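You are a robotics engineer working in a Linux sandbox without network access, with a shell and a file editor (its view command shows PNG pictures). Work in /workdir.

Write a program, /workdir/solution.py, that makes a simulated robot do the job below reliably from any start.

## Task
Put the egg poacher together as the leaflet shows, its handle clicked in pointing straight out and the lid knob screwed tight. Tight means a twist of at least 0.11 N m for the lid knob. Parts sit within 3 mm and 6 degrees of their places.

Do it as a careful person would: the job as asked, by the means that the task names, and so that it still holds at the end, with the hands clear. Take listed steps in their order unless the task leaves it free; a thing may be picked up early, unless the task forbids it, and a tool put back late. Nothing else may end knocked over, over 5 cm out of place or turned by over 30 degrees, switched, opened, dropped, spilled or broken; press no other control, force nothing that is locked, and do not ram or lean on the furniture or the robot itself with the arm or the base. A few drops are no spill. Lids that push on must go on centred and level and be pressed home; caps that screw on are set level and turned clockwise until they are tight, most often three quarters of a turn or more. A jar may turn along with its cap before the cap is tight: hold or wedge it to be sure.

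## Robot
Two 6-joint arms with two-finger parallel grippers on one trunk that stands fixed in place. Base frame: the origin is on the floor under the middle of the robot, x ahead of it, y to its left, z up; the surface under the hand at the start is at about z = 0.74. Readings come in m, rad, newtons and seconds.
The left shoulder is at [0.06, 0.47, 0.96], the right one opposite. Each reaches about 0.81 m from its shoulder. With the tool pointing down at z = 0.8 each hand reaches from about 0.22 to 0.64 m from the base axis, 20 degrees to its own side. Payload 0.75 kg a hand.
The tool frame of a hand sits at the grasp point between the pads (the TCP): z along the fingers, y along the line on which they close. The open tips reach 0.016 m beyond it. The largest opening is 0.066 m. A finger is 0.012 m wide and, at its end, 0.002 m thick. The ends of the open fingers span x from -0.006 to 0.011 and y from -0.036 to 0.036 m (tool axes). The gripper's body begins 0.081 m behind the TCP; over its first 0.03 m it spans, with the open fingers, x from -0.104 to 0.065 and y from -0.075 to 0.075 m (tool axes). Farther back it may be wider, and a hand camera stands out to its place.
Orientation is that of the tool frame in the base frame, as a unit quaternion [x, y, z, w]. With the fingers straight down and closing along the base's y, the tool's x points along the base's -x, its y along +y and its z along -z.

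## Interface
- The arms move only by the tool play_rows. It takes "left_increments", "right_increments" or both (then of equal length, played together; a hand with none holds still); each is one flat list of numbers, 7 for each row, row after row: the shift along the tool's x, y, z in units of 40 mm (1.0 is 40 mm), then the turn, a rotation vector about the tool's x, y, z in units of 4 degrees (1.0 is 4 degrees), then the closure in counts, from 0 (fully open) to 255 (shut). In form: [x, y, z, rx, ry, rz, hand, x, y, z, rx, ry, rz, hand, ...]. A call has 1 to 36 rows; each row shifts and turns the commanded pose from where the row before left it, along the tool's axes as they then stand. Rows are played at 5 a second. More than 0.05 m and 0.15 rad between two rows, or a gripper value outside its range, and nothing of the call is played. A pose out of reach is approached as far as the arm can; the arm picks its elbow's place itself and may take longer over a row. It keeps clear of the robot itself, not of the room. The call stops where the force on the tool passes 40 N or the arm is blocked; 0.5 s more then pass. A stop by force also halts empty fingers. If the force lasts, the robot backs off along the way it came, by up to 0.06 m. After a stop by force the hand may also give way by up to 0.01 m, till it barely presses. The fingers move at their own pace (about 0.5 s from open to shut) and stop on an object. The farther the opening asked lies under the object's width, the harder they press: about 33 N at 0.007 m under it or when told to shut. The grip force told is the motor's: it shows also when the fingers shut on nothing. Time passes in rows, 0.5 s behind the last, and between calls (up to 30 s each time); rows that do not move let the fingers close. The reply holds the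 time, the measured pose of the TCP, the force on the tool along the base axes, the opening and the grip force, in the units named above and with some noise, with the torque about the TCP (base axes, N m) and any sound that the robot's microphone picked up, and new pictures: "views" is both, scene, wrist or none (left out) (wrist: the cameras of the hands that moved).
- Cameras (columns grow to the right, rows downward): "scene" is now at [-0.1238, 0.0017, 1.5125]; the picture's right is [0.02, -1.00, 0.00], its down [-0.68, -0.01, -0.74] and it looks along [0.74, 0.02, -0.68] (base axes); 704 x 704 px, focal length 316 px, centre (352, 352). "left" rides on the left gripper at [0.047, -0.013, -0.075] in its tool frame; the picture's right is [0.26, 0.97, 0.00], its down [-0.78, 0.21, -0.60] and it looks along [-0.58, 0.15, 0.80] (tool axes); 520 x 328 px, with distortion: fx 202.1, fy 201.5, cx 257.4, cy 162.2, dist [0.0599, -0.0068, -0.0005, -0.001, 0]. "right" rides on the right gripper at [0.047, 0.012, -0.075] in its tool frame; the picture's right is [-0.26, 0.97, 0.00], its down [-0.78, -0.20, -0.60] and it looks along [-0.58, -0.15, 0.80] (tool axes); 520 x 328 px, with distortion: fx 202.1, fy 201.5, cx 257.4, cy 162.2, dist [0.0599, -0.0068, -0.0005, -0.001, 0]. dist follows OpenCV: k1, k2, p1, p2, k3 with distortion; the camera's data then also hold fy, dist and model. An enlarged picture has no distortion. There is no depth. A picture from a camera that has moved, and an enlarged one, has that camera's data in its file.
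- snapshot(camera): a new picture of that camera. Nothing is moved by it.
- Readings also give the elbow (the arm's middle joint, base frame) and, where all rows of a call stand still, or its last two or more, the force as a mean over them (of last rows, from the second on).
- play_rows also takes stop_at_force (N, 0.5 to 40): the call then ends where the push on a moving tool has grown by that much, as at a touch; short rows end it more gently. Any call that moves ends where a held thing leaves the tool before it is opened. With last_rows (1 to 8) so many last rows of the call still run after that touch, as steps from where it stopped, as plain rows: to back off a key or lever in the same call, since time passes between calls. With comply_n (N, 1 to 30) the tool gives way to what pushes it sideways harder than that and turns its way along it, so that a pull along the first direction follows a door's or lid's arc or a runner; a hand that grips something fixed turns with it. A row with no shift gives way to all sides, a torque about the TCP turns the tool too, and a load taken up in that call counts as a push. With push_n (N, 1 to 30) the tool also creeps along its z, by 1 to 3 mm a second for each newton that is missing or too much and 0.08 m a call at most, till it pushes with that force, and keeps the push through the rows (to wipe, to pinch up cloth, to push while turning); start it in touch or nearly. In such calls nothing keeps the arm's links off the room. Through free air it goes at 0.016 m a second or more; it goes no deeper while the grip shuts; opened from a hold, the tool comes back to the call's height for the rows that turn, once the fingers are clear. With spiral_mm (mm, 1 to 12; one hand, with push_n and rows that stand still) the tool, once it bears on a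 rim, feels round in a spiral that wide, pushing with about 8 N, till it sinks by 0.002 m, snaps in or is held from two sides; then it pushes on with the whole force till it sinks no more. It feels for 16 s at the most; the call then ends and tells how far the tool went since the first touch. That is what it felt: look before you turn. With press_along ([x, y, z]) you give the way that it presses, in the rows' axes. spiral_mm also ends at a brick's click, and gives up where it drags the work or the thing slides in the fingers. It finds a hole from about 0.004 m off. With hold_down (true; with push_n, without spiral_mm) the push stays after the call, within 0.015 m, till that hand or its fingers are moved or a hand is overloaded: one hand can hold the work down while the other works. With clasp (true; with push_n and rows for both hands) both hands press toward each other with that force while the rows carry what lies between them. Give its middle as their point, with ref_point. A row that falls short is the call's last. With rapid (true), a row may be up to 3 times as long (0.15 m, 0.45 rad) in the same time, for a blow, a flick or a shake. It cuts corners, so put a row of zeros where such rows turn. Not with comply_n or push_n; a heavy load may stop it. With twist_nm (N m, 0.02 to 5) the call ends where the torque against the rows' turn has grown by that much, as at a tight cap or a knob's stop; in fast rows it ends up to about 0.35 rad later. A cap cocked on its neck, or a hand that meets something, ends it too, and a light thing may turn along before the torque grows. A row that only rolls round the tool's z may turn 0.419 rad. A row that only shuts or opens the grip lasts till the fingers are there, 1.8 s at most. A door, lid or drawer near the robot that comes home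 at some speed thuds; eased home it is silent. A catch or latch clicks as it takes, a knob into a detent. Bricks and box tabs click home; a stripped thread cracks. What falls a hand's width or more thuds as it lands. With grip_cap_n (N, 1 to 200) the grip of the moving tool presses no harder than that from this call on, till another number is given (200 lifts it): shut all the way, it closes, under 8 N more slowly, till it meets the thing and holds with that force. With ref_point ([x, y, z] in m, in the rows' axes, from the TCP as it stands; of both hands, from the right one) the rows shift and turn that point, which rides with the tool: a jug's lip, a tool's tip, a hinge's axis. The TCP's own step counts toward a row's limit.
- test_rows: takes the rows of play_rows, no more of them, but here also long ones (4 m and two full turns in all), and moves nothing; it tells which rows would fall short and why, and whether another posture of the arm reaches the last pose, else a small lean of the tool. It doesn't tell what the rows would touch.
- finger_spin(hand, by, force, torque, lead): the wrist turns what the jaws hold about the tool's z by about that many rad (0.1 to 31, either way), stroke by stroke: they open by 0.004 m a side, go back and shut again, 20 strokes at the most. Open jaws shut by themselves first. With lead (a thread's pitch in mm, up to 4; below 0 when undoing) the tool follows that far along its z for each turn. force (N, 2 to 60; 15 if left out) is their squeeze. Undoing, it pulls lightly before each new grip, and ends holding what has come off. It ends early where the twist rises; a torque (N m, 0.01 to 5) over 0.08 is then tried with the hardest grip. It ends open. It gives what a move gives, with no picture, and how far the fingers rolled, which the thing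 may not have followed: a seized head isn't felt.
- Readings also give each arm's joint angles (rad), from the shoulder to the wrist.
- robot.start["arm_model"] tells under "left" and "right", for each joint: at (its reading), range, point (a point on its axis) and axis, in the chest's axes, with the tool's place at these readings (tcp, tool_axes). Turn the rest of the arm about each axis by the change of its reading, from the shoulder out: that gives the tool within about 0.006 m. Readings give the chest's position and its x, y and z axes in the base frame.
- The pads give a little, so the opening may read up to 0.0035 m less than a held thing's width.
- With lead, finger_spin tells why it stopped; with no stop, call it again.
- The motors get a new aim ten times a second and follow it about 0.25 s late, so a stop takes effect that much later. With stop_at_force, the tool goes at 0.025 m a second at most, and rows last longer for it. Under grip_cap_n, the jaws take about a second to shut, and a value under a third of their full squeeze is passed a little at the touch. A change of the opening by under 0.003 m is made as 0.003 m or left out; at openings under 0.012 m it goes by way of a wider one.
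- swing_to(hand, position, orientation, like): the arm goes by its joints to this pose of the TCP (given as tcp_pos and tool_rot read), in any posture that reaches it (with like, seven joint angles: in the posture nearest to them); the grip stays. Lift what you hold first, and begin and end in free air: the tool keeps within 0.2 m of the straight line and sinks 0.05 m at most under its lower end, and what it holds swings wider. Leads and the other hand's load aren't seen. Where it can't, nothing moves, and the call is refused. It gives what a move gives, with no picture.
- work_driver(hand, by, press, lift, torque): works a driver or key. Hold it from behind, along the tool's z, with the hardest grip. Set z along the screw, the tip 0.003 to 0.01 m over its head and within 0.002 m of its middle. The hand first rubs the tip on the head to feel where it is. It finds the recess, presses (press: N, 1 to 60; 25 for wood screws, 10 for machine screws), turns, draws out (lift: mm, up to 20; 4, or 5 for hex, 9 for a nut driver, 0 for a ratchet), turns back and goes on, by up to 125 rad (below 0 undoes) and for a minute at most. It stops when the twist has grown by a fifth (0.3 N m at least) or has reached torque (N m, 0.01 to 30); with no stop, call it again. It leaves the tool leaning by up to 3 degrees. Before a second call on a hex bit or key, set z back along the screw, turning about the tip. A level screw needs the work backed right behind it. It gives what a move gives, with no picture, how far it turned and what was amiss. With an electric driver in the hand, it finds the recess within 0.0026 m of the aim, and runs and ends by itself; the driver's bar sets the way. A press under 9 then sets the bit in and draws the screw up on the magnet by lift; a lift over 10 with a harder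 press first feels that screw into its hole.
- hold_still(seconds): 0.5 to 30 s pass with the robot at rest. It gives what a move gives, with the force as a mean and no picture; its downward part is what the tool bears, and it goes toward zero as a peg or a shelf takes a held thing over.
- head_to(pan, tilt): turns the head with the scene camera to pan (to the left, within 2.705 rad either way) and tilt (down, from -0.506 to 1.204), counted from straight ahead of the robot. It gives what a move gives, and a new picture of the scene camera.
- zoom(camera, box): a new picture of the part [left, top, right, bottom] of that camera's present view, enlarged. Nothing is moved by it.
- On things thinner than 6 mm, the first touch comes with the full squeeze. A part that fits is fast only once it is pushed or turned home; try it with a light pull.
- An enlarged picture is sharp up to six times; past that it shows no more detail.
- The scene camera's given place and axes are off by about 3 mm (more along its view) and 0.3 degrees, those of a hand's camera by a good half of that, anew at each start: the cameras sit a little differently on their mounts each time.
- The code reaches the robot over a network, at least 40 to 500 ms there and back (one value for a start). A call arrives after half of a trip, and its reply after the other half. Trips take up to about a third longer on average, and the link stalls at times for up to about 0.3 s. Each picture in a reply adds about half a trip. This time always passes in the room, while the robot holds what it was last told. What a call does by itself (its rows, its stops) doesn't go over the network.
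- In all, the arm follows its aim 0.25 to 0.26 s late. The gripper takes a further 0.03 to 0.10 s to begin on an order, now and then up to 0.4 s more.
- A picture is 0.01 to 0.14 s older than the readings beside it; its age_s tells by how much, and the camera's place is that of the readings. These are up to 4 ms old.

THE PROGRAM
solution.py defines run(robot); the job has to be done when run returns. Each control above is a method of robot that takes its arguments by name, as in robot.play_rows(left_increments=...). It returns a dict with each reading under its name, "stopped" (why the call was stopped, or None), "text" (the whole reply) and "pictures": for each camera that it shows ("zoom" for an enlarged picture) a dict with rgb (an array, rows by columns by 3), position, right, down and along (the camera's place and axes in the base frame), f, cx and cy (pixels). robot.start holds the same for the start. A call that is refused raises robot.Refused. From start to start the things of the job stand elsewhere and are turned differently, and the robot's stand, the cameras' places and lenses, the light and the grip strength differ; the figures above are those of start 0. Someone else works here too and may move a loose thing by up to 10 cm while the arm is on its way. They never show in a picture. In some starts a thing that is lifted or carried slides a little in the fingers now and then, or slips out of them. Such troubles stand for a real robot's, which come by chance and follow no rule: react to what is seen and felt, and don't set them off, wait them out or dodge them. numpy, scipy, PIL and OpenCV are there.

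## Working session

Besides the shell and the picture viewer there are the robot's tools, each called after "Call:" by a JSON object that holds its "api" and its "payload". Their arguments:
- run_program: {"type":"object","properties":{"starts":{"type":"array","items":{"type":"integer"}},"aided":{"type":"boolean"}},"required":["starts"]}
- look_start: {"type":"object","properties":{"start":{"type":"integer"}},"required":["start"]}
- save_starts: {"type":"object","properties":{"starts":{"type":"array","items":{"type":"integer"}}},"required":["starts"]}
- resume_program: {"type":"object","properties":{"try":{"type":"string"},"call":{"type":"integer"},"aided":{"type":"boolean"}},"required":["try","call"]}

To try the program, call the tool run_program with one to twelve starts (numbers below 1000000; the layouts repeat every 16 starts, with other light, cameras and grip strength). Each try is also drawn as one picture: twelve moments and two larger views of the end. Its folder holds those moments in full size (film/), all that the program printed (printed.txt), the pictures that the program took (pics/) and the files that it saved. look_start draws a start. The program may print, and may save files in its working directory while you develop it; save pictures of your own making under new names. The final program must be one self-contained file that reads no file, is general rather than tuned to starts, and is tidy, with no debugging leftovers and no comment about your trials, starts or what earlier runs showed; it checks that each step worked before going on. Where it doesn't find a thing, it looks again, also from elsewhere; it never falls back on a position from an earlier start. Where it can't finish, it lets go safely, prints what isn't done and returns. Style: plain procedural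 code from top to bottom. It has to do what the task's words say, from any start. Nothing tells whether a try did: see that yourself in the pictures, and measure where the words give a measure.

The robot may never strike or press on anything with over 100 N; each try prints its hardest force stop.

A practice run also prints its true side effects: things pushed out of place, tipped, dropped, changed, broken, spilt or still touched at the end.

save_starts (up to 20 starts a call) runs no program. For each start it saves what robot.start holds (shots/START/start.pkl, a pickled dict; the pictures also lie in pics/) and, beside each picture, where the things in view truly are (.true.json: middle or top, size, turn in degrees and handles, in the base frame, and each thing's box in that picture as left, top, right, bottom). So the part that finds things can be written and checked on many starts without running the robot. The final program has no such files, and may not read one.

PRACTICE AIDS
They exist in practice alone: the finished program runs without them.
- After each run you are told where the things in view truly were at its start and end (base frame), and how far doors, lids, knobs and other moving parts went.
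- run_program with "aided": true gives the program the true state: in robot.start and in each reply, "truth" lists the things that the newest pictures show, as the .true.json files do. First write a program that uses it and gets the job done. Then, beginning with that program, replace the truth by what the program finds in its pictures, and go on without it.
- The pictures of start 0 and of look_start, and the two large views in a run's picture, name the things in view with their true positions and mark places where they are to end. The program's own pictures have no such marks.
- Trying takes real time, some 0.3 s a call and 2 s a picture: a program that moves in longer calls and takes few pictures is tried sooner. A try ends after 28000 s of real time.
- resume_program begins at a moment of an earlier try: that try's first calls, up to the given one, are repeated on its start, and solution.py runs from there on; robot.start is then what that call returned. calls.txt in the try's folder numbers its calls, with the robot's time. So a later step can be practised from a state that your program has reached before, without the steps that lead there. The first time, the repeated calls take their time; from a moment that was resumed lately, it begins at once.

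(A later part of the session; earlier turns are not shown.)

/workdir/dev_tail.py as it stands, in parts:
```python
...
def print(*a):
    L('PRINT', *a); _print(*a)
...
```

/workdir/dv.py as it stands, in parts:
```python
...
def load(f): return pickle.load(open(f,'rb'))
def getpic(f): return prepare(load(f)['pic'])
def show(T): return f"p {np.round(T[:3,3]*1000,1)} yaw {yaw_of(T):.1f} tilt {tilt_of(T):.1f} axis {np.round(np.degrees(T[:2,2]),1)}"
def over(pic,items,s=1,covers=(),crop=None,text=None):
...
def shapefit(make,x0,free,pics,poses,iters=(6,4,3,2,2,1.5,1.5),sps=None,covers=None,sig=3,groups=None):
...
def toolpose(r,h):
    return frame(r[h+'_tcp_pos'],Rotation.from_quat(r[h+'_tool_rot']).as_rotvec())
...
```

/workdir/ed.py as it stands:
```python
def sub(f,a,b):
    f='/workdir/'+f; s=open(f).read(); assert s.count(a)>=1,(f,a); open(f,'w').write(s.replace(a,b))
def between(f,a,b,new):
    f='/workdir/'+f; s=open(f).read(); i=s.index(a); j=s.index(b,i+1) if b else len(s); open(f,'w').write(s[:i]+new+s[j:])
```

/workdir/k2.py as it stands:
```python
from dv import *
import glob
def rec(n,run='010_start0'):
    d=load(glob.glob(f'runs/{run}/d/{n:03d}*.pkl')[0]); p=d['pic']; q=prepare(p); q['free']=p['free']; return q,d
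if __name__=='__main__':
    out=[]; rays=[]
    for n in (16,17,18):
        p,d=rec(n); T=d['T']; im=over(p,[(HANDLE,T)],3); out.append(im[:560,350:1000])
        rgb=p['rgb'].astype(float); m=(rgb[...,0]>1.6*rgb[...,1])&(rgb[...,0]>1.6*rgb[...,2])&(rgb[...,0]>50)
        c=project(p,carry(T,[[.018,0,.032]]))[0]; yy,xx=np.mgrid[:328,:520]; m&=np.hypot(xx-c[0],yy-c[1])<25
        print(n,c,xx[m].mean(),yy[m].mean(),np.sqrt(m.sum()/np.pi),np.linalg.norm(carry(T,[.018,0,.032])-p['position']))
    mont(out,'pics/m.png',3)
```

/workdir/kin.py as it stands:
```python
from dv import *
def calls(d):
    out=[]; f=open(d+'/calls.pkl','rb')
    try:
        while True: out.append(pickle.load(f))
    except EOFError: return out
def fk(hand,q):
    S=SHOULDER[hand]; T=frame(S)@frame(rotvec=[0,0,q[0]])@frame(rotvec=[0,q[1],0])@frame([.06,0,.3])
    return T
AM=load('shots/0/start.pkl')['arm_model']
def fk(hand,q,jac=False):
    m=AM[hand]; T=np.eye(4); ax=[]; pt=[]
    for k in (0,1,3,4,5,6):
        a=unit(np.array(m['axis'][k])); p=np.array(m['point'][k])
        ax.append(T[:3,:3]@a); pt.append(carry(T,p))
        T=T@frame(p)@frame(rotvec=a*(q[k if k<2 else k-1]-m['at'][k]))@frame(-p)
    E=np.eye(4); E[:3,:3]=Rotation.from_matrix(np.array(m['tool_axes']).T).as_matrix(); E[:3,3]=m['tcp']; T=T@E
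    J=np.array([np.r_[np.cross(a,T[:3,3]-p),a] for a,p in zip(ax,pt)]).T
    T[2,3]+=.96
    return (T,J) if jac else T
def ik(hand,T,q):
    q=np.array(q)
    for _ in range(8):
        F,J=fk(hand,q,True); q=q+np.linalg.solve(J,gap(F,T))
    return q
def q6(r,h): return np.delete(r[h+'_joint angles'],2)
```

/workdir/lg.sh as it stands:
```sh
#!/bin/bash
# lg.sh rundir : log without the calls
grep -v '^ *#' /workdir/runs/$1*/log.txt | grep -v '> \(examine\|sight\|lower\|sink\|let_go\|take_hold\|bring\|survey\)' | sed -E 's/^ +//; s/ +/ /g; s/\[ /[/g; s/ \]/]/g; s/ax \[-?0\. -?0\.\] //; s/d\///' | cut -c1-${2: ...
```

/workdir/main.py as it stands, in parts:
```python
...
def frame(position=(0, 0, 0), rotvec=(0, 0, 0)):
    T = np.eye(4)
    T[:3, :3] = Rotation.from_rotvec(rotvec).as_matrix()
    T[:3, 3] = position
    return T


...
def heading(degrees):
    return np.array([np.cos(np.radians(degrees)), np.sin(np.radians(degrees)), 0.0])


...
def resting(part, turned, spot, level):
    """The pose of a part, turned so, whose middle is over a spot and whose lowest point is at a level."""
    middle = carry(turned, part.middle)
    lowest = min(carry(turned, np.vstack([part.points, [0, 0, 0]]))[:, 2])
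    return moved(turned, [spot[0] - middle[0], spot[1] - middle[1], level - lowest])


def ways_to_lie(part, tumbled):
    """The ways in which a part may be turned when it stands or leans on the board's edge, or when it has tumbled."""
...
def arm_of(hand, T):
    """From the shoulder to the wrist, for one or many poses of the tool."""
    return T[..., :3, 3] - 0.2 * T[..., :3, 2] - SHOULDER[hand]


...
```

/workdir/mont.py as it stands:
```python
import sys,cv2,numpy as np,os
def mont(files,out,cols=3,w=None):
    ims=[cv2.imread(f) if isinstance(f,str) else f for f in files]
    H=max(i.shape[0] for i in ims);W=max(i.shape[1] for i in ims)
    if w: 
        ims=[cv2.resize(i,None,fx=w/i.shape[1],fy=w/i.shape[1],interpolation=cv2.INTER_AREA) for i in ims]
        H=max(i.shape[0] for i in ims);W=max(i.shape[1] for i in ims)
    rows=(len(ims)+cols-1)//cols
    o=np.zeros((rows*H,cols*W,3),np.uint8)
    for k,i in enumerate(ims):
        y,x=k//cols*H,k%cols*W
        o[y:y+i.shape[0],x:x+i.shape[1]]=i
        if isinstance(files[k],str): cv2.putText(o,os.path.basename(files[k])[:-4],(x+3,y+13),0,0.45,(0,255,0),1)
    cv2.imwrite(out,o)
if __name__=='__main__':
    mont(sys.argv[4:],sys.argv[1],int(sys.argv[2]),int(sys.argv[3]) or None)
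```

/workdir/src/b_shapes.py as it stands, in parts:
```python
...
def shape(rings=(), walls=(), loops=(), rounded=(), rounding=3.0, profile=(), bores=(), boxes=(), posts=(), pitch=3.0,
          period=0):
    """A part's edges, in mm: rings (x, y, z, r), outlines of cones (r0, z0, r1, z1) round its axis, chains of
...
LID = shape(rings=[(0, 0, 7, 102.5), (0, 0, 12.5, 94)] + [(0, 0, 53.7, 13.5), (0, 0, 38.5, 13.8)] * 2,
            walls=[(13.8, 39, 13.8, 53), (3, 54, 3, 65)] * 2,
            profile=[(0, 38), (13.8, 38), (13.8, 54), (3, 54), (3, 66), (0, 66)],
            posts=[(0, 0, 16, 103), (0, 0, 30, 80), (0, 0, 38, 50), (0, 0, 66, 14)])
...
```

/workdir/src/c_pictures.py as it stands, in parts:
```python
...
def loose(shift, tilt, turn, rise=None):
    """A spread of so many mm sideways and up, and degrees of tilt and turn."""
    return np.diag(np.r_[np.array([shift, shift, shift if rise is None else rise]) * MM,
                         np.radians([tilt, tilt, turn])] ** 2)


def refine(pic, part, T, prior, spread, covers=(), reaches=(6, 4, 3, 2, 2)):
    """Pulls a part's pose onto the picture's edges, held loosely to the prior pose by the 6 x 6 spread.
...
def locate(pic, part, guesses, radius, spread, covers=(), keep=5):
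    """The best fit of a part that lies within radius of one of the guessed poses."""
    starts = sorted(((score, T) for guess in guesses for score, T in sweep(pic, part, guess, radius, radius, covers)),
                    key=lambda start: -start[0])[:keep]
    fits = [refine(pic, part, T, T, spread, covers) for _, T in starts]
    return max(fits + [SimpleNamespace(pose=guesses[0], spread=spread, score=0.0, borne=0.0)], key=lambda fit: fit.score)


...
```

```bash
cd /workdir
./lg.sh 013 | grep -v 'exam_\|STATE' | cut -c1-175
```

```text
> fit_handle
004_see_pan score 0.63 [526.3 -236. 753.1] yaw -90.3 moved [8.8 -11.9 1.5] [0. 0. 0.8] lean [2.4 -1.2]
005_see_pan score 0.61 [526.4 -235.8 753.4] yaw -90.5 moved [0.1 0.3 0.3] [0. 0. -0.2] lean [2.4 -0.9]
006_see_handle score 0.86 [425.7 -323.6 760.6] yaw -90.4 moved [2.5 -9.3 6.8] [0. 0. -0.2] lean [2.4 -0.9]
007_see_handle score 0.68 [425.5 -323.2 760.3] yaw -90.9 moved [-0.2 0.4 -0.3] [0. 0. -0.5] lean [2.4 -0.9]
short [-0.1 0.1 -0.1]
008_load_handle score 0.71 grasp changed [0.8 0.1 -0.9] [-0.2 1.1 -0.1]
009_load_handle score 0.76 grasp changed [0.1 0.1 -0.1] [-0. 0. -0.1]
short [-0.3 0.1 0.1]
010_watch_handle off seat [1.1 0.6 2.3 0.2 -0.3 0.1] handle[0.526, -0.417, 0.792]y-89.0t0 pan[0.523, -0.246, 0.781]y-89.0t0
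011_watch_handle off seat [1.3 0.9 2.3 0.4 -0.3 0.1] handle[0.526, -0.417, 0.792]y-89.0t0 pan[0.523, -0.246, 0.781]y-89.0t0
012_watch_handle off seat [1.5 0.8 2.1 0.4 -0.2 0.1] handle[0.526, -0.417, 0.792]y-89.0t0 pan[0.523, -0.246, 0.781]y-89.0t0
013_watch_handle off seat [2. 0.5 1.9 0.6 -0.2 0.] handle[0.526, -0.417, 0.792]y-89.0t0 pan[0.523, -0.246, 0.781]y-89.0t0
014_watch_handle off seat [2.5 0.5 1.7 0.7 -0.4 -0.2] handle[0.527, -0.417, 0.792]y-89.0t0 pan[0.523, -0.246, 0.781]y-89.0t0
015_watch_handle off seat [2.7 0.4 0.5 0.9 -0.5 0.2] handle[0.527, -0.417, 0.791]y-89.0t0 pan[0.523, -0.245, 0.781]y-88.0t0
> shift insert
> shift cup 2 
016_see_cup2 score 0.86 [426.7 57.2 749.9] yaw 172.9 moved [6.6 -8. -2.8] [0. 0. 4.2] lean [0.4 -1.5]
017_see_cup2 score 0.84 [425.4 55.3 750.8] yaw 172.6 moved [-1.3 -1.8 0.9] [0. 0. -0.3] lean [-0.3 -2.6]
short [1.3 0.1 0.6]
018_load_cup2 score 0.83 grasp changed [2. 0.4 -0.5] [-0.2 0. -0.5]
> set_down left [275. -76. 740.] yaw 165.0 ax [0. 0.]
019_load_cup2 score 0.89 grasp changed [0.2 -0.1 0.] [-0. 0.4 -0.1]
short [1.7 -0.9 1.]
> shift insert
021_see_insert score 0.78 [560.7 315.4 751.7] yaw 59.7 ax [0.2 6.8] moved [5.8 -10.3 -3.2] [-0.5 0.2 1.6] lean [-0.1 -2.2]
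022_see_insert score 0.79 [560.5 314.7 751.5] yaw 59.9 ax [0.3 6.8] moved [-0.2 -0.6 -0.2] [0. 0.1 0.2] lean [-0.1 -2.2]
short [-0.7 0.4 0.9]
023_load_insert score 0.81 grasp changed [-0.2 0.1 0.3] [-0. -1.2 -0.2]
> set_down left [475. 4. 752.] yaw 15.0 ax [0. 0.]
024_load_insert score 0.85 grasp changed [0. 0. -0.] [0. -0.1 -0.]
short [-0.6 0.4 -1.6]
> lay_in insert
026_see_pan score 0.65 [520.3 -229.2 754.9] yaw -91.2 moved [2.7 -5.1 3.3] [0. 0. 0.] lean [2.5 -1.]
027_see_pan score 0.59 [522.8 -227.6 753.] yaw -91.2 moved [2.6 1.6 -2.] [0. 0. 0.] lean [2.5 -1.]
028_see_insert score 0.81 [470.6 9.2 756.2] yaw -167.2 moved [2.4 -3.4 1.3] [0. 0. -0.3] lean [2.4 -1.2]
029_see_insert score 0.84 [471. 9.3 756.4] yaw -167.2 moved [0.4 0.2 0.2] [0. 0. -0.] lean [2.4 -1.2]
short [-0.5 -0.4 -0.8]
030_load_insert score 0.82 grasp changed [-1.1 0.1 0.7] [0. -1.5 0.1]
031_load_insert score 0.81 grasp changed [-0.1 0.1 -0.1] [0.1 -0.2 -0.1]
short [-0.9 -0.2 -1.6]
032_load_insert score 0.79 grasp changed [-0.1 0. 0.1] [-0. -0.2 -0.1]
short [0.5 0.1 10.7]
033_watch_insert off seat [1.1 0.4 27.9 0.1 -0.2 -0.1] insert[0.526, -0.23, 0.834]y179.0t0 pan[0.523, -0.245, 0.781]y-89.0t0
> lay_in cup 2
034_see_insert score 0.73 [517.3 -227.3 794.3] yaw -178.8 moved [-0.2 -3.2 0.2] [0. 0. 2.3] lean [2.5 -1.1]
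035_see_insert score 0.71 [517.6 -227.7 794.7] yaw -179.0 moved [0.2 -0.5 0.4] [0. 0. -0.2] lean [2.7 -1.2]
036_see_cup2 score 0.77 [267.4 -70.3 740.4] yaw 163.6 moved [-0.5 -1.7 -1.6] [0. 0. 0.5] lean [2.7 -1.2]
037_see_cup2 score 0.78 [267.1 -70.1 741.1] yaw 163.7 moved [-0.2 0.2 0.6] [0. 0. 0.1] lean [2.6 -1.2]
short [-1.5 -1.1 0.3]
038_load_cup2 score 0.91 grasp changed [-2.1 0.3 -0.] [-0.1 -0.1 0.]
039_load_cup2 score 0.85 grasp changed [0.1 0.1 0.2] [-0.1 0.2 -0.]
short [0.3 -0.5 0.]
040_watch_cup2 off seat [1.6 0.7 1. 0.4 0.1 0.3] cup[0.484, -0.197, 0.795]y136.0t1 cup[0.403, -0.134, 0.774]y-114.0t0 pan[0.523, -0.245, 0.781]y-89.0t0
> lay_in cup 4
041_see_insert score 0.74 [520.8 -227.7 794.8] yaw -178.8 moved [3.3 -3.6 0.7] [0. 0. 2.4] lean [2.9 -1.3]
042_see_insert score 0.72 [521.1 -228. 795.4] yaw -178.7 moved [0.3 -0.3 0.6] [0. 0. 0.] lean [2.8 -1.2]
043_see_cup4 score 0.78 [399.9 -126.8 752.3] yaw -119.0 moved [2.5 -1.4 1.1] [0. 0. -6.2] lean [2.9 -1.2]
044_see_cup4 score 0.78 [400.4 -126.6 753.1] yaw -114.9 moved [0.6 0.3 0.8] [0. 0. 4.1] lean [2.8 -1.2]
short [0. -0.8 -0.]
045_load_cup4 score 0.76 grasp changed [-0. 0.1 0.6] [0. 0.3 0.1]
046_load_cup4 score 0.72 grasp changed [-0. -0. 0.3] [0. 0.1 -0.1]
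short [0.2 -0.2 0.7]
047_watch_cup4 off seat [1.3 0.1 0.1 0.5 -0.1 0.2] cup[0.484, -0.197, 0.795]y137.0t0 cup[0.487, -0.27, 0.795]y-133.0t1 pan[0.523, -0.245, 0.781]y-89.0t0
> lay_in cup 3
048_see_insert score 0.78 [520.3 -230.1 795.6] yaw -178.9 moved [2.8 -6. 1.4] [0. 0. 2.2] lean [2.8 -1.4]
049_see_insert score 0.71 [520.5 -230.1 795.5] yaw -179.0 moved [0.2 -0. -0.] [0. 0. -0.1] lean [2.8 -1.4]
050_see_cup3 score 0.81 [325.5 3. 741.5] yaw 58.1 moved [2.5 -4. -0.6] [0. 0. 1.] lean [2.8 -1.4]
051_see_cup3 score 0.82 [325.1 3.4 741.4] yaw 58.9 moved [-0.4 0.4 -0.] [0. 0. 0.8] lean [2.8 -1.3]
short [-0.3 0.4 -0.3]
052_load_cup3 score 0.84 grasp changed [-1.3 0.2 0.2] [-0.1 0.4 0.]
053_load_cup3 score 0.80 grasp changed [0.1 0. 0.1] [-0.1 0.1 0.]
short [0.8 -0.6 0.9]
054_load_cup3 score 0.84 grasp changed [-0.1 0. 0.] [-0.1 -0.1 0.]
short [2.2 1.1 5.2]
055_load_cup3 score 0.84 grasp changed [0. 0. -0.1] [-0.1 0.1 -0.]
short [-0.9 -1. 0.]
056_watch_cup3 off seat [4.2 1.8 0.9 0.4 0.1 1.4] cup[0.485, -0.197, 0.795]y138.0t0 cup[0.563, -0.267, 0.795]y-42.0t1 cup[0.488, -0.27, 0.795]y-133.0t0 pan[0.523, -0.245,
> shift cup 1
057_see_cup1 score 0.84 [326.7 165.1 738.8] yaw 42.6 moved [8.6 -10. -4.2] [0. 0. 0.9] lean [-0.1 -2.2]
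058_see_cup1 score 0.82 [326.2 163.8 739.5] yaw 43.0 moved [-0.5 -1.3 0.7] [0. 0. 0.3] lean [-0.1 -2.5]
short [2.3 -1.9 0.5]
059_load_cup1 score 0.75 grasp changed [1.4 0.1 0.1] [0. 0.5 0.3]
> set_down left [275. 4. 740.] yaw 30.0 ax [0. 0.]
060_load_cup1 score 0.75 grasp changed [0.1 0. 0.] [-0. 0.2 0.1]
short [-0.6 1.9 -0.5]
> lay_in cup 1
062_see_insert score 0.66 [519.2 -226.1 794.] yaw 178.4 moved [1.7 -2.1 -0.1] [0. 0. -0.4] lean [2.8 -1.4]
063_see_insert score 0.60 [516.4 -226.7 799.] yaw 177.4 moved [-2.9 -0.5 4.9] [0. 0. -1.] lean [2.7 -1.4]
064_see_cup1 score 0.86 [265.3 16. 742.2] yaw 27.2 moved [-1.4 -0.5 -0.] [0. 0. 0.4] lean [2.7 -1.4]
065_see_cup1 score 0.78 [265.3 16.1 742.1] yaw 27.4 moved [0. 0.1 -0.1] [0. 0. 0.2] lean [2.7 -1.3]
short [-0.7 0.1 0.6]
066_load_cup1 score 0.87 grasp changed [-0.9 -0.8 0.3] [0.1 0.8 -0.9]
067_load_cup1 score 0.86 grasp changed [0.1 -0. 0.] [-0. 0.3 -0.]
short [0.5 -0.2 1.]
068_watch_cup1 off seat [1.3 1.5 -1.3 0.4 -0.2 0.7] cup[0.484, -0.197, 0.795]y138.0t0 cup[0.558, -0.193, 0.795]y44.0t1 cup[0.562, -0.267, 0.795]y-42.0t0 cup[0.487, -0.271
> lay_in lid
069_see_pan score 0.62 [521. -227.5 750.6] yaw -91.2 moved [3.4 -3.4 -1.] [0. 0. 0.] lean [2.8 -1.4]
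070_see_pan score 0.61 [521.2 -228. 751.8] yaw -91.2 moved [0.2 -0.6 1.2] [0. 0. 0.] lean [2.8 -1.5]
071_see_lid score 0.70 [679.7 -492.5 752.7] yaw 0.8 ax [5.7 -3.6] moved [6.8 -11.5 4.8] [-0.1 0.6 0.1] lean [2.4 -1.5]
072_see_lid score 0.64 [680.6 -492.4 751.9] yaw 0.8 ax [5.6 -3.3] moved [0.9 0.2 -0.8] [-0.3 -0.1 0.] lean [2.5 -1.3]
short [-1.5 0.7 -0.1]
073_load_lid score 0.53 grasp changed [-0.9 -0.1 0.1] [-0.1 -1.3 0.1]
Traceback (most recent call last):
File "solution.py", line 1255, in run
try: _run(_Robot(robot))
~~~~^^^^^^^^^^^^^^^
File "solution.py", line 1158, in run
next_step(job)
~~~~~~~~~^^^^^
File "solution.py", line 1118, in next_step
lay_in(job, name)
~~~~~~^^^^^^^^^^^
File "solution.py", line 1208, in g
r = f(job, *a, **k); return r
File "solution.py", line 1071, in lay_in
seat = bring_over_seat(job, name)
File "solution.py", line 1208, in g
r = f(job, *a, **k); return r
File "solution.py", line 1048, in bring_over_seat
travel(job, "right", moved(holding(job, "right", mouth), 40 * MM * way))
~~~~~~^^^^^^^^^^^^^^^^^^^^^^^^^^^^^^^^^^^^^^^^^^^^^^^^^^^^^^^^^^^^^^^^^^
File "solution.py", line 665, in travel
follow(job, hand, [moved(T, max(level - T[2, 3], 0) * UP) for T in (here, goal)] + [goal], pace)
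~~~~~~^^^^^^^^^^^^^^^^^^^^^^^^^^^^^^^^^^^^^^^^^^^^^^^^^^^^^^^^^^^^^^^^^^^^^^^^^^^^^^^^^^^^^^^^^^
File "solution.py", line 595, in follow
raise Mishap(f"the {hand} hand was stopped: {stopped}")
<run_path>.Mishap: the right hand was stopped: stopped in row 6 (right hand): the force on the tool passed its limit at 50 N (the readings are from after the stop); the c

PRINT h>.Mishap: the right hand was stopped: stopped in row 6 (right hand): the force on the tool passed its limit at 50 N (the readings are from after the stop); the com

END real 816s
```

```bash
cd /workdir && L=runs/013_start0/log.txt; grep -A9 '010_watch' $L | grep '#' | cut -c1-420; grep -B2 '015_watch' $L | grep '#' | cut -c1-420; echo; grep -A32 '031_load' $L | grep -v '> ' | sed -E 's/^ +//; s/ +/ /g' | cut -c1-130; echo; grep -B9 -A4 '073_load' $L | grep '#'| sed -E 's/^ +//; s/ +/ /g' | cut -c1-200; cd runs/013_start0/d;  python3 /workdir/mont.py /workdir/pics/m.png 3 0 063*.jpg 070*.jpg 072*.jpg 073*.jpg 027*.jpg 007*.jpg
```

```text
  #80 t138 play r n8 d[0. 0. 0.] g255 -> [ 526.6 -353.6  809.6] yaw 89.3 ax [ -3.1 -22.4] F[-4.5 -0.8  8. ] Mz 0.00 op 21.5 {'push_n': 6, 'press_along': [0.3635578212168557, 0.008179948318638209, 0.9315357207737971]}  
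  #82 t141 play r n8 d[0. 0. 0.] g255 -> [ 526.8 -353.7  809.4] yaw 89.3 ax [ -3.  -22.5] F[-6.3 -1.8 11.2] Mz -0.02 op 21.5 {'push_n': 10, 'press_along': [0.3661688463839725, 0.008123770256945254, 0.9305129662152181]}  
  #84 t144 play r n8 d[0. 0. 0.] g255 -> [ 527.3 -354.1  809.2] yaw 89.2 ax [ -3.  -22.6] F[-3.8 -3.  14.4] Mz 0.15 op 21.5 {'push_n': 14, 'press_along': [0.36748237476667583, 0.0066968742067311056, 0.9300063742317597]}  
  #86 t148 play r n8 d[0. 0. 0.] g255 -> [ 527.7 -354.2  809. ] yaw 89.0 ax [ -3.3 -22.7] F[-7.  -2.5 18.8] Mz 0.18 op 21.5 {'push_n': 18, 'press_along': [0.37037604594916984, 0.006391628985784046, 0.9288599096020707]}  
  #88 t151 play r n8 d[0. 0. 0.] g255 -> [ 527.9 -354.4  807.8] yaw 89.4 ax [ -3.2 -22.9] F[-10.2  -4.2  22.9] Mz 0.28 op 21.5 {'push_n': 22, 'press_along': [0.37168242458359274, 0.010014433956125977, 0.9283059228337392]}  heard: snap
  #88 t151 play r n8 d[0. 0. 0.] g255 -> [ 527.9 -354.4  807.8] yaw 89.4 ax [ -3.2 -22.9] F[-10.2  -4.2  22.9] Mz 0.28 op 21.5 {'push_n': 22, 'press_along': [0.37168242458359274, 0.010014433956125977, 0.9283059228337392]}  heard: snap

d/031_load_insert score 0.81 grasp changed [-0.1 0.1 -0.1] [ 0.1 -0.2 -0.1]
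short [-0.9 -0.2 -1.6]
d/032_load_insert score 0.79 grasp changed [-0.1 0. 0.1] [-0. -0.2 -0.1]
short [ 0.5 0.1 10.7]
d/033_watch_insert off seat [ 1.1 0.4 27.9 0.1 -0.2 -0.1] insert[0.526, -0.23, 0.834]y179.0t0 pan[0.523, -0.245, 0.781]y-89.0t0
STATE 207 real 348s

#475 t788 play r n2 d[-2.1 1.1 -7.2] g87 -> [ 688.3 -496.3 821. ] yaw -0.2 ax [-17. -4.4] F[4.3 0. 1.6] Mz 0.03 op 43.8 
#476 t790 play r n2 d[-0.8 0.1 -3.9] g87 -> [ 687.8 -496.4 818. ] yaw -0.2 ax [-17.1 -4.4] F[ 4.8 -0.4 0.9] Mz 0.01 op 43.8 
#477 t791 play r n2 d[-0.6 0.3 -2.9] g87 -> [ 687.1 -496.2 815.4] yaw -0.2 ax [-17.1 -4.4] F[ 3.6 -0.4 1.3] Mz 0.05 op 43.8 
#478 t792 play r n2 d[-0.1 0.3 -2.5] g87 -> [ 687. -496.1 815. ] yaw 0.1 ax [-17.1 -4.4] F[1.4 0.6 1.9] Mz 0.04 op 43.8 
#479 t793 play r n2 d[-0.1 0.2 -2.5] g87 -> [ 685.1 -495. 809.7] yaw -0.0 ax [-16.5 -4.8] F[-9.9 0.3 1.1] Mz -0.01 op 43.8 
#480 t795 play r n4 d[0. 0. 0.] g255 -> [ 685.5 -495.5 809.8] yaw -0.0 ax [-16.4 -4.7] F[-12.1 0.1 1.8] Mz 0.01 op 27.1 
#481 t797 play r n6 d[ 3.1 -0.2 59.9] g255 -> [ 679.4 -495. 839.1] yaw -0.2 ax [-13.4 -4.9] F[ 2.6 -1.1 -7.4] Mz -0.01 op 27.1 
#483 t800 play r n19 d[-123.6 281.7 95. ] g255 -> [ 668.8 -489.1 868. ] yaw 0.5 ax [-10.1 -5.3] F[-10.2 0.6 -3.1] Mz -0.03 op 27.1 stopped in row 6 (right hand): the force on the tool passed its limit
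```

View /workdir/pics/m.png

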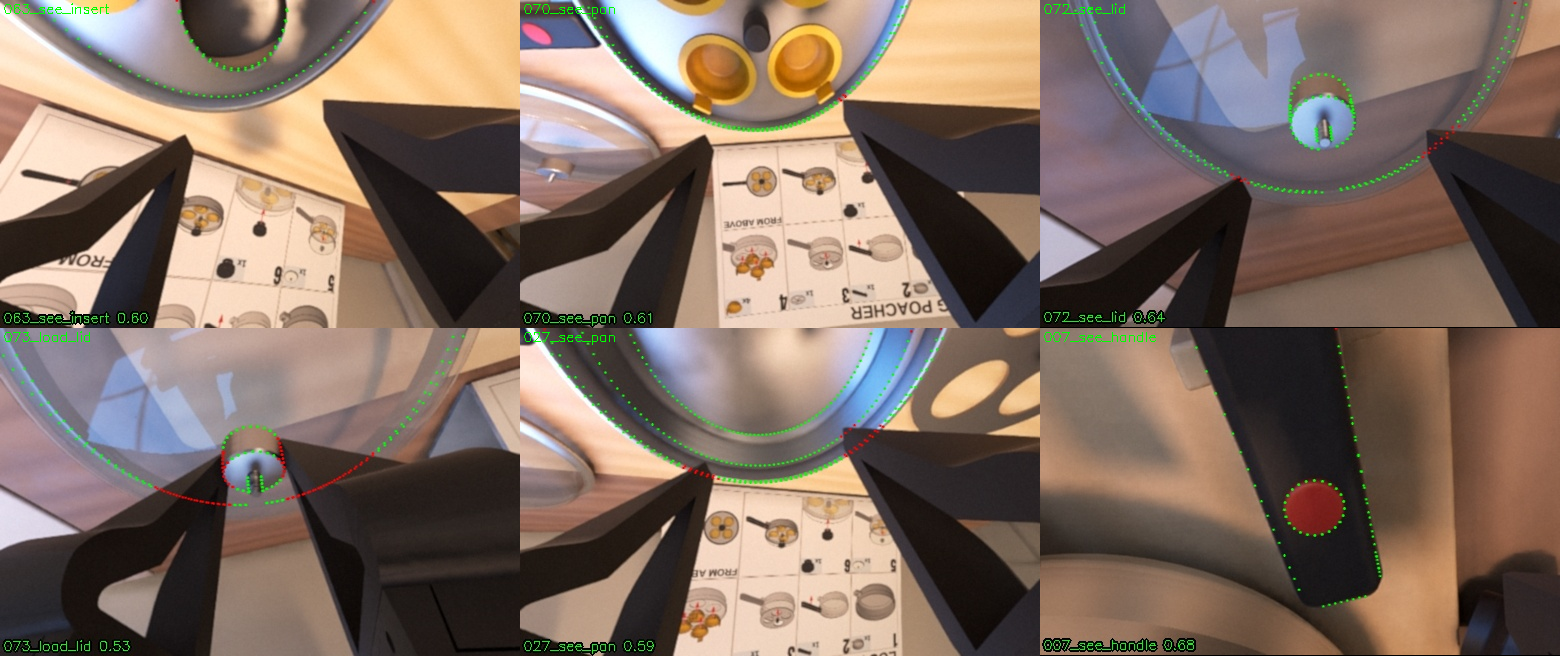

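```bash
cd /workdir && L=runs/013_start0/log.txt; cat > cl.sh <<'EOF'
#!/bin/bash
# cl.sh run from-pattern nlines : compact calls
grep -A$3 "$2" /workdir/runs/$1*/log.txt | grep '#' | sed -E 's/^ +//; s/ +/ /g; s/\[ /[/g; s/ \]/]/g; s/ play [rl]//; s/ t[0-9]+//; s/ yaw [-0-9.]+//; s/ Mz [-0-9.]+//; s/.press_along.: \[[^]]*\]//' | cut -c1-${4:-110}
EOF
chmod +x cl.sh; ./cl.sh 013 031_load 26; echo; ./cl.sh 013 054_load 12; python3 - <<'EOF'
from dv import *
out=[]
for n in ('lid_a','lid_b','lid_c'):
    d=load(f'runs/006_start0/{n}.pkl'); out.append(d['pic']['rgb'][:,:,::-1])
mont(out,'pics/m.png',3)
EOF
```

```text
#187 n3 d[-0.9 -2.8 -12.] g255 -> [527.8 -225.7 887.6] ax [-18.7 -11.1] F[2.2 1.7 -0.2] op 16.7 
#188 n3 d[-1.8 -0.6 -12.] g255 -> [526.9 -226.2 881.8] ax [-18.3 -10.6] F[0.7 0.3 1.5] op 16.7 
#189 n3 d[-1.6 -0.3 -12.] g255 -> [525.3 -225.7 869.6] ax [-17.6 -10.7] F[0.3 0.3 1.7] op 16.7 
#190 n3 d[-0.8 -1.4 -8.5] g255 -> [524.6 -227.5 861.] ax [-17.7 -10.2] F[0. 0.3 0.6] op 16.7 
#191 n2 d[-0.7 0.2 -5.5] g255 -> [523.9 -225.1 855.7] ax [-17.4 -10.9] F[0.6 1.2 0.9] op 16.7 
#192 n2 d[-0.3 -2.4 -3.6] g255 -> [523.5 -227.9 851.6] ax [-18. -10.3] F[1.3 0.3 0.8] op 16.7 
#193 n2 d[-0.3 0.2 -2.5] g255 -> [523.2 -227.8 849.5] ax [-17.8 -10.4] F[0.9 0.7 1.9] op 16.7 
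#194 n2 d[-0.2 0. -2.5] g255 -> [522.6 -228.1 847.3] ax [-17.8 -10.4] F[-0.4 1. 0.9] op 16.7 
#195 n2 d[0.2 0.2 -2.5] g255 -> [521.9 -228.1 843.7] ax [-17.4 -10.5] F[-3.3 -1. 1.2] op 16.7 
#196 n5 d[5.7 2.5 36.4] g255 -> [521.6 -228.4 861.4] ax [-15.9 -9.8] F[1.9 1.1 -5.9] op 16.7 
#198 n2 d[2.5 1.1 -5.5] g255 -> [527.3 -226.1 861.5] ax [-18.1 -10.8] F[7.1 3.9 -2.6] op 16.7 
#199 n2 d[-3.4 -1.3 -5.7] g255 -> [524.7 -227.9 856.5] ax [-18.1 -10.6] F[5.8 3.9 -3.3] op 16.7 
#200 n2 d[-1.1 0.3 -3.9] g255 -> [524.3 -227.6 856.5] ax [-18. -10.4] F[2.2 1. -2.] op 16.7 
#201 n2 d[-0.7 0. -3.9] g255 -> [523.1 -227.9 856.] ax [-17.7 -10.3] F[-2.7 -0.6 -1.7] op 16.7 
#202 n2 d[0.5 0.3 -3.7] g255 -> [523.3 -227.9 856.] ax [-17.8 -10.5] F[-1.6 -1.2 1.] op 16.7 
#203 n2 d[-0. -0. -2.5] g255 -> [523.8 -227.6 853.7] ax [-17.8 -10.5] F[-3.5 -1.9 0.5] op 16.7 
#205 n2 d[0. 0. 5.] g255 -> [522.9 -228. 853.2] ax [-17.6 -10.3] F[-3.8 -2.4 -1.7] op 16.7 

#330 n2 d[1.4 0.8 -6.2] g255 -> [583.9 -285. 858.4] ax [-5.9 -5.8] F[9.6 2.8 -1.1] op 2.3 
#331 n2 d[-2.4 0.8 -5.] g255 -> [580.7 -284.5 850.2] ax [-6. -5.8] F[11.4 5. -1.8] op 2.3 
#332 n2 d[0.1 0.1 -2.5] g255 -> [580.9 -284.4 849.9] ax [-6.2 -5.9] F[8.9 3. -0.8] op 2.3 
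#333 n2 d[-0.1 -0. -2.5] g255 -> [581.8 -284. 849.8] ax [-6.4 -5.9] F[8.3 3.3 -0.9] op 2.3 
#334 n2 d[-1. -0.4 -2.5] g255 -> [581.3 -283.5 849.9] ax [-6.5 -6.1] F[6. 1.5 -0.3] op 2.3 
#335 n2 d[-0.6 -0.9 -2.5] g255 -> [580.4 -284.1 848.3] ax [-6.3 -5.9] F[6.1 2.4 -0.4] op 2.3 
#336 n2 d[0.2 -0.4 -2.5] g255 -> [579.5 -284.4 849.3] ax [-5.9 -5.7] F[-4.3 -1.5 0.3] op 2.3 
#337 n2 d[1.2 -0. -2.5] g255 -> [580.9 -283.3 849.5] ax [-6.2 -6.1] F[-2.7 -0.4 0.8] op 2.3 
#338 n2 d[-0.2 -1.1 -2.5] g255 -> [582.6 -283.5 849.4] ax [-6.7 -6.3] F[0.7 0. 2.9] op 2.3 
#339 n4 d[2.7 0.6 29.7] g255 -> [580.9 -285.1 866.5] ax [-4.8 -5.5] F[-3. -1.5 -2.9] op 2.3 
```

View /workdir/pics/m.png

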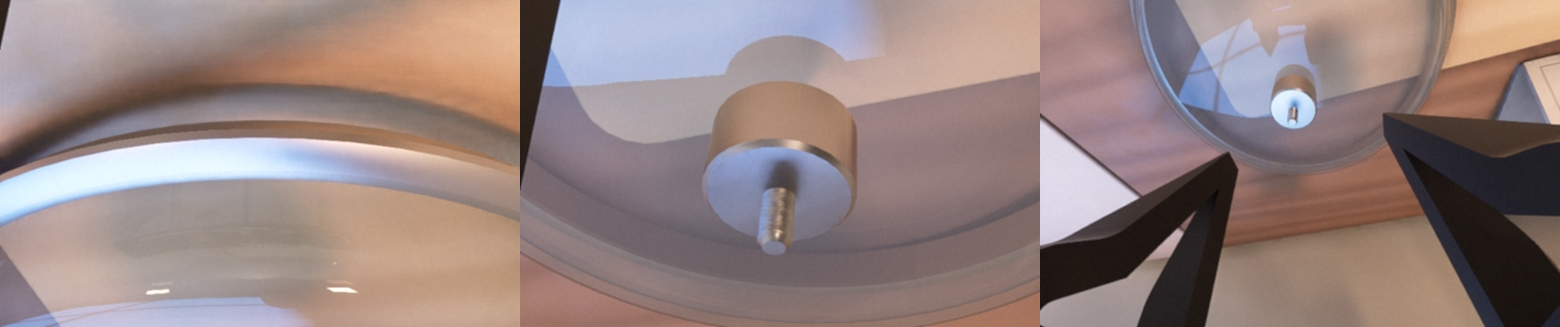

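```bash
cd /workdir && cat > t8.py <<'EOF'
from k2 import *
def make(x):
    return shape(rings=[(0,0,x['z1'],x['r1']),(0,0,x['z2'],x['r2']),(0,0,x['z3'],x['r3']),(0,0,x['z4'],x['r4']),(0,0,53.7,x['rb']),(0,0,x['zb'],x['rb2']),(0,0,x['zs'],x['rs'])],
      walls=[(x['rb2'],39,x['rb2'],53),(x['rs2'],54,x['rs2'],65)]*2,
      profile=[(0,38),(13.8,38),(13.8,54),(3,54),(3,66),(0,66)]+[(0,38),(0,38)])
x0=dict(r1=102.5,z1=9.5,r2=94,z2=12.5,r3=102.5,z3=7,r4=96.5,z4=0,rb=13.5,zb=38.5,rb2=13.8,zs=66,rs=2.4,rs2=3)
if __name__=='__main__':
    out=[]
    for n in (71,72):
        p,d=rec(n,'013_start0'); out.append(cv2.resize((255*(p['rgb'][:230,20:510,::-1]/255.)**.8).astype(np.uint8),None,fx=2,fy=2,interpolation=cv2.INTER_CUBIC))
    import glob
    for s in (0,5):
        p=getpic(glob.glob(f'runs/007_start{s}/*lid*.pkl')[0]); out.append(cv2.resize(p['rgb'][190:500,110:600,::-1],None,fx=2,fy=2,interpolation=cv2.INTER_CUBIC))
    mont(out,'pics/m.png',2,780)
EOF
ls runs/007_start0; python3 t8.py
```

```text
calls.txt
cup1.pkl
cup2.pkl
cup3.pkl
cup4.pkl
film
film.png
handle7.pkl
insert0.pkl
knob6.pkl
lid5.pkl
over.pkl
pics
printed.txt
scene.pkl
solution.py
```

View /workdir/pics/m.png

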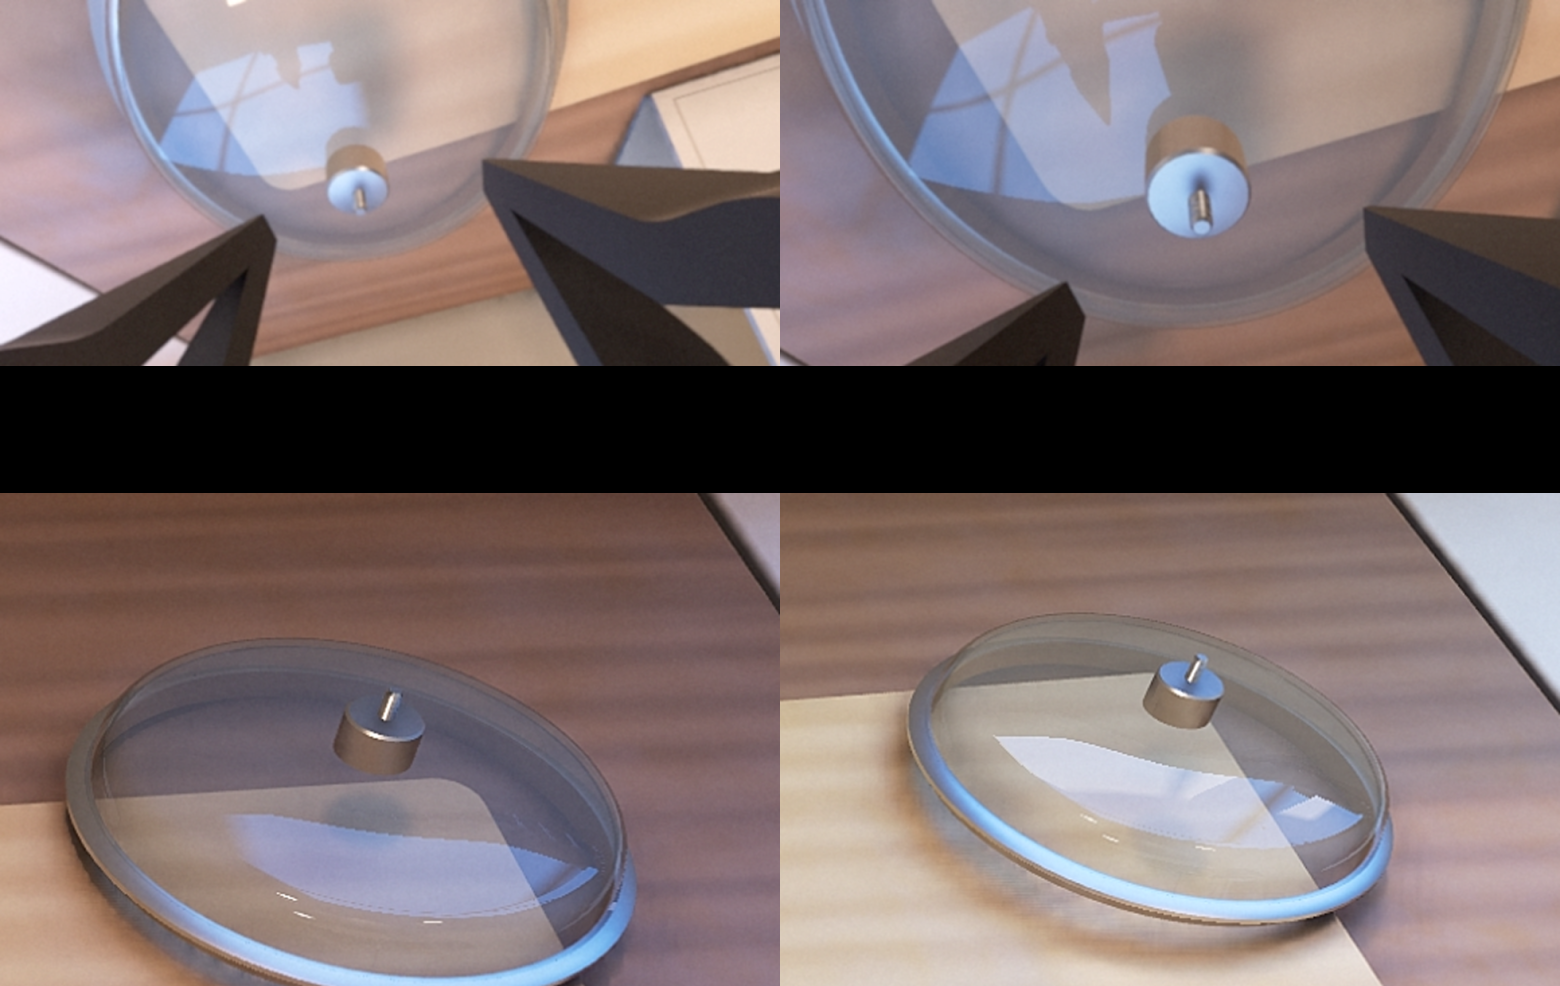

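```bash
cd /workdir && cat > t8.py <<'EOF'
from k2 import *
import glob
def make(x):
    return shape(rings=[(0,0,x['z1'],x['r1']),(0,0,x['z2'],x['r2']),(0,0,x['z3'],x['r1'])]+[(0,0,53.7,x['rb']),(0,0,x['zb'],x['rb2'])]*2+[(0,0,x['zs'],x['rs'])],
      walls=[(x['rb2'],39,x['rb2'],53),(x['rs2'],54,x['rs2'],65)]*2, rounded=[[(*x['R']*heading(a)[:2],x['Z']) for a in np.arange(0,361,7.5)]],rounding=8,pitch=4,
      profile=[(0,0),(96,0),(96,7),(102,7),(102,9),(93.5,12),(92,22),(86,28),(50,35),(13.8,38),(13.8,54),(3,54),(3,66),(0,66)])
x0=dict(r1=102.5,z1=9.5,r2=94,z2=12.5,z3=7,rb=13.5,zb=38.5,rb2=13.8,zs=66,rs=2.4,rs2=3,R=85,Z=21)
if __name__=='__main__':
    pics=[];poses=[];sps=[];H=make(x0)
    for s in (0,2,4,5,6,9,10,11):
        tr=load(f'runs/007_start{s}/scene.pkl')['truth']; i=[k for k,t in enumerate(tr) if 'poacher lid' in t['name']][0]
        p=getpic(f'runs/007_start{s}/lid{i}.pkl'); c=np.array(tr[i]['centre'])
        f=locate(p,LID,[resting(LID,R,c,tr[i]['foot_top_z'][0]+.004) for R in ways_to_lie(LID,False)],.016,loose(8,3,.1,4),keep=10); pics.append(p); poses.append(f.pose); sps.append(loose(8,2,.1,4)); print(s,round(f.score,2),show(f.pose),tr[i]['tilt'])
    for n in (71,72,73):
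        p,d=rec(n,'013_start0'); pics.append(p); poses.append(d['T']); sps.append(loose(5,2,.1,4))
    x=x0
    for it in range(2): x,poses=shapefit(make,x,['z1','r2','z2','z3','rb','zb','rb2','zs','rs','rs2','R','Z'],pics,poses,sps=sps,sig=2)
    H=make(x)
    for p,T in zip(pics,poses): print(round(refine(p,H,T,T,loose(.1,.1,.1)).score,2),show(T))
    mont([over(pics[k],[(H,poses[k])],1.5,crop=10) for k in (0,3,8,9)],'pics/m.png',2)
EOF
python3 t8.py
```

```text
0 0.7 p [ 674.1 -481.7  746.9] yaw -0.1 tilt 6.2 axis [ 5.  -3.6] 6
2 0.8 p [ 597.4 -436.3  754.8] yaw 0.0 tilt 0.5 axis [-0.5  0.2] 0
4 0.61 p [ 673.7 -555.9  748.4] yaw 0.0 tilt 6.1 axis [ 4.3 -4.3] 6
5 0.43 p [ 701.1 -617.3  745.6] yaw -0.0 tilt 6.2 axis [ 0.  -6.2] 7
6 0.54 p [ 655.2 -479.5  747.2] yaw 0.1 tilt 5.7 axis [ 3.  -4.9] 6
9 0.81 p [ 564.2 -475.5  758. ] yaw 0.0 tilt 0.4 axis [-0.4  0.2] 0
10 0.67 p [ 692.1 -469.3  748.3] yaw 0.1 tilt 6.0 axis [ 5.9 -1. ] 6
11 0.68 p [ 640. -447.  750.] yaw 0.0 tilt 6.6 axis [ 4.2 -5.1] 7
{'z1': '7.63±0.11', 'r2': '93.93±0.08', 'z2': '10.73±0.13', 'z3': '5.63±0.12', 'rb': '13.00±0.05', 'zb': '38.25±0.12', 'rb2': '13.97±0.05', 'zs': '64.87±0.34', 'rs': '2.07±0.33', 'rs2': '2.91±0.05', 'R': '84.31±0.08', 'Z': '21.78±0.16'}
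{'z1': '7.57±0.11', 'r2': '93.84±0.10', 'z2': '10.64±0.15', 'z3': '5.57±0.12', 'rb': '13.04±0.05', 'zb': '38.24±0.13', 'rb2': '13.98±0.05', 'zs': '64.64±0.43', 'rs': '1.90±0.45', 'rs2': '2.90±0.05', 'R': '84.45±0.09', 'Z': '22.39±0.16'}
0.85 p [ 673.4 -481.2  749.8] yaw -0.1 tilt 5.9 axis [ 4.8 -3.5]
0.87 p [ 599.6 -437.6  753.2] yaw -0.0 tilt 0.2 axis [-0.2  0.1]
0.84 p [ 668.5 -552.2  753.9] yaw 0.0 tilt 5.8 axis [ 4.  -4.2]
0.45 p [ 701.7 -617.3  745.1] yaw -0.1 tilt 7.7 axis [ 1.  -7.6]
0.68 p [ 649.2 -475.5  751.5] yaw 0.1 tilt 6.6 axis [ 3.8 -5.4]
0.84 p [ 565.9 -476.6  756.7] yaw 0.0 tilt 0.1 axis [-0.1  0. ]
0.82 p [ 689.  -466.8  751.6] yaw 0.1 tilt 6.8 axis [ 6.5 -2. ]
0.86 p [ 639.4 -446.3  752.3] yaw 0.1 tilt 6.9 axis [ 4.1 -5.5]
0.7 p [ 679.6 -492.8  753.6] yaw 0.7 tilt 6.3 axis [ 5.4 -3.1]
0.82 p [ 679.8 -492.2  753.6] yaw 0.8 tilt 6.1 axis [ 5.2 -3.2]
0.8 p [ 672.2 -491.   783.6] yaw 0.7 tilt 7.7 axis [ 6.7 -3.8]
```

View /workdir/pics/m.png

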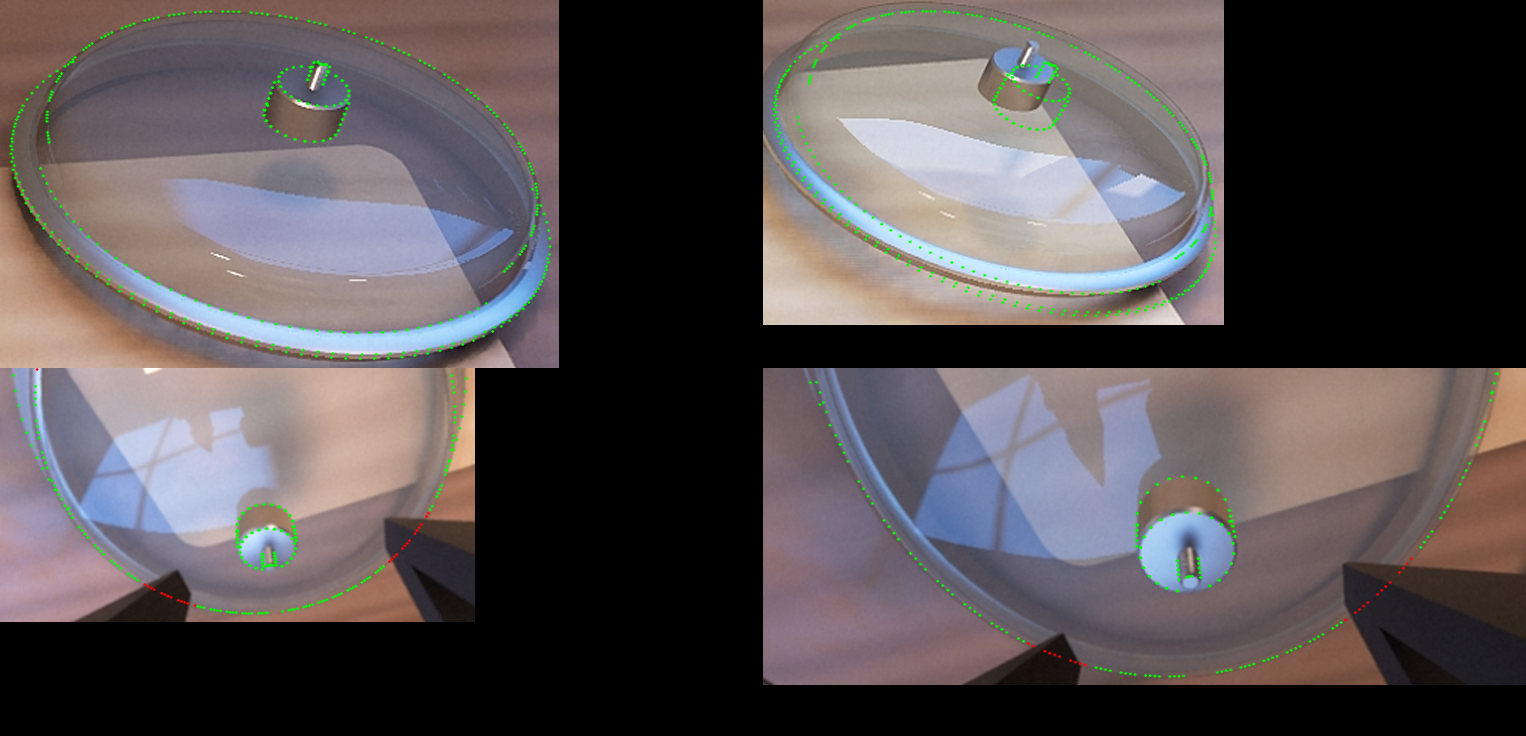

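```bash
cd /workdir && python3 - <<'EOF'
from kin import *
C=calls('runs/013_start0'); d={c[0]:c for c in C}
r=d[481][3]; T=toolpose(r,'right'); print(r['right_joint angles'],d[483][3]['right_joint angles']); print(d[483][3]['stopped'])
for row in np.array(d[483][2]['right_increments']).reshape(-1,7)[:9]:
    T=T@frame(row[:3]*.04,np.radians(row[3:6]*4)); L=np.linalg.norm(arm_of('right',T)); print(np.round(T[:3,3],3),round(L,4),round(2*np.arccos(L/.606),3))
EOF
```

```text
[-0.073, 0.953, 0.0, 0.792, 0.112, 1.169, -0.101] [-0.066, 0.934, 0.0, 0.726, 0.108, 1.314, -0.093]
stopped in row 6 (right hand): the force on the tool passed its limit at 50 N (the readings are from after the stop); the commanded pose is now the measured one
[ 0.679 -0.495  0.859] 0.5811 0.575
[ 0.679 -0.495  0.879] 0.5839 0.542
[ 0.679 -0.495  0.9  ] 0.5873 0.499
[ 0.679 -0.495  0.92 ] 0.5913 0.441
[ 0.668 -0.474  0.92 ] 0.5773 0.618
[ 0.656 -0.454  0.92 ] 0.5639 0.75
[ 0.644 -0.433  0.92 ] 0.5513 0.857
[ 0.632 -0.412  0.92 ] 0.5394 0.946
[ 0.62  -0.391  0.92 ] 0.5284 1.023
```

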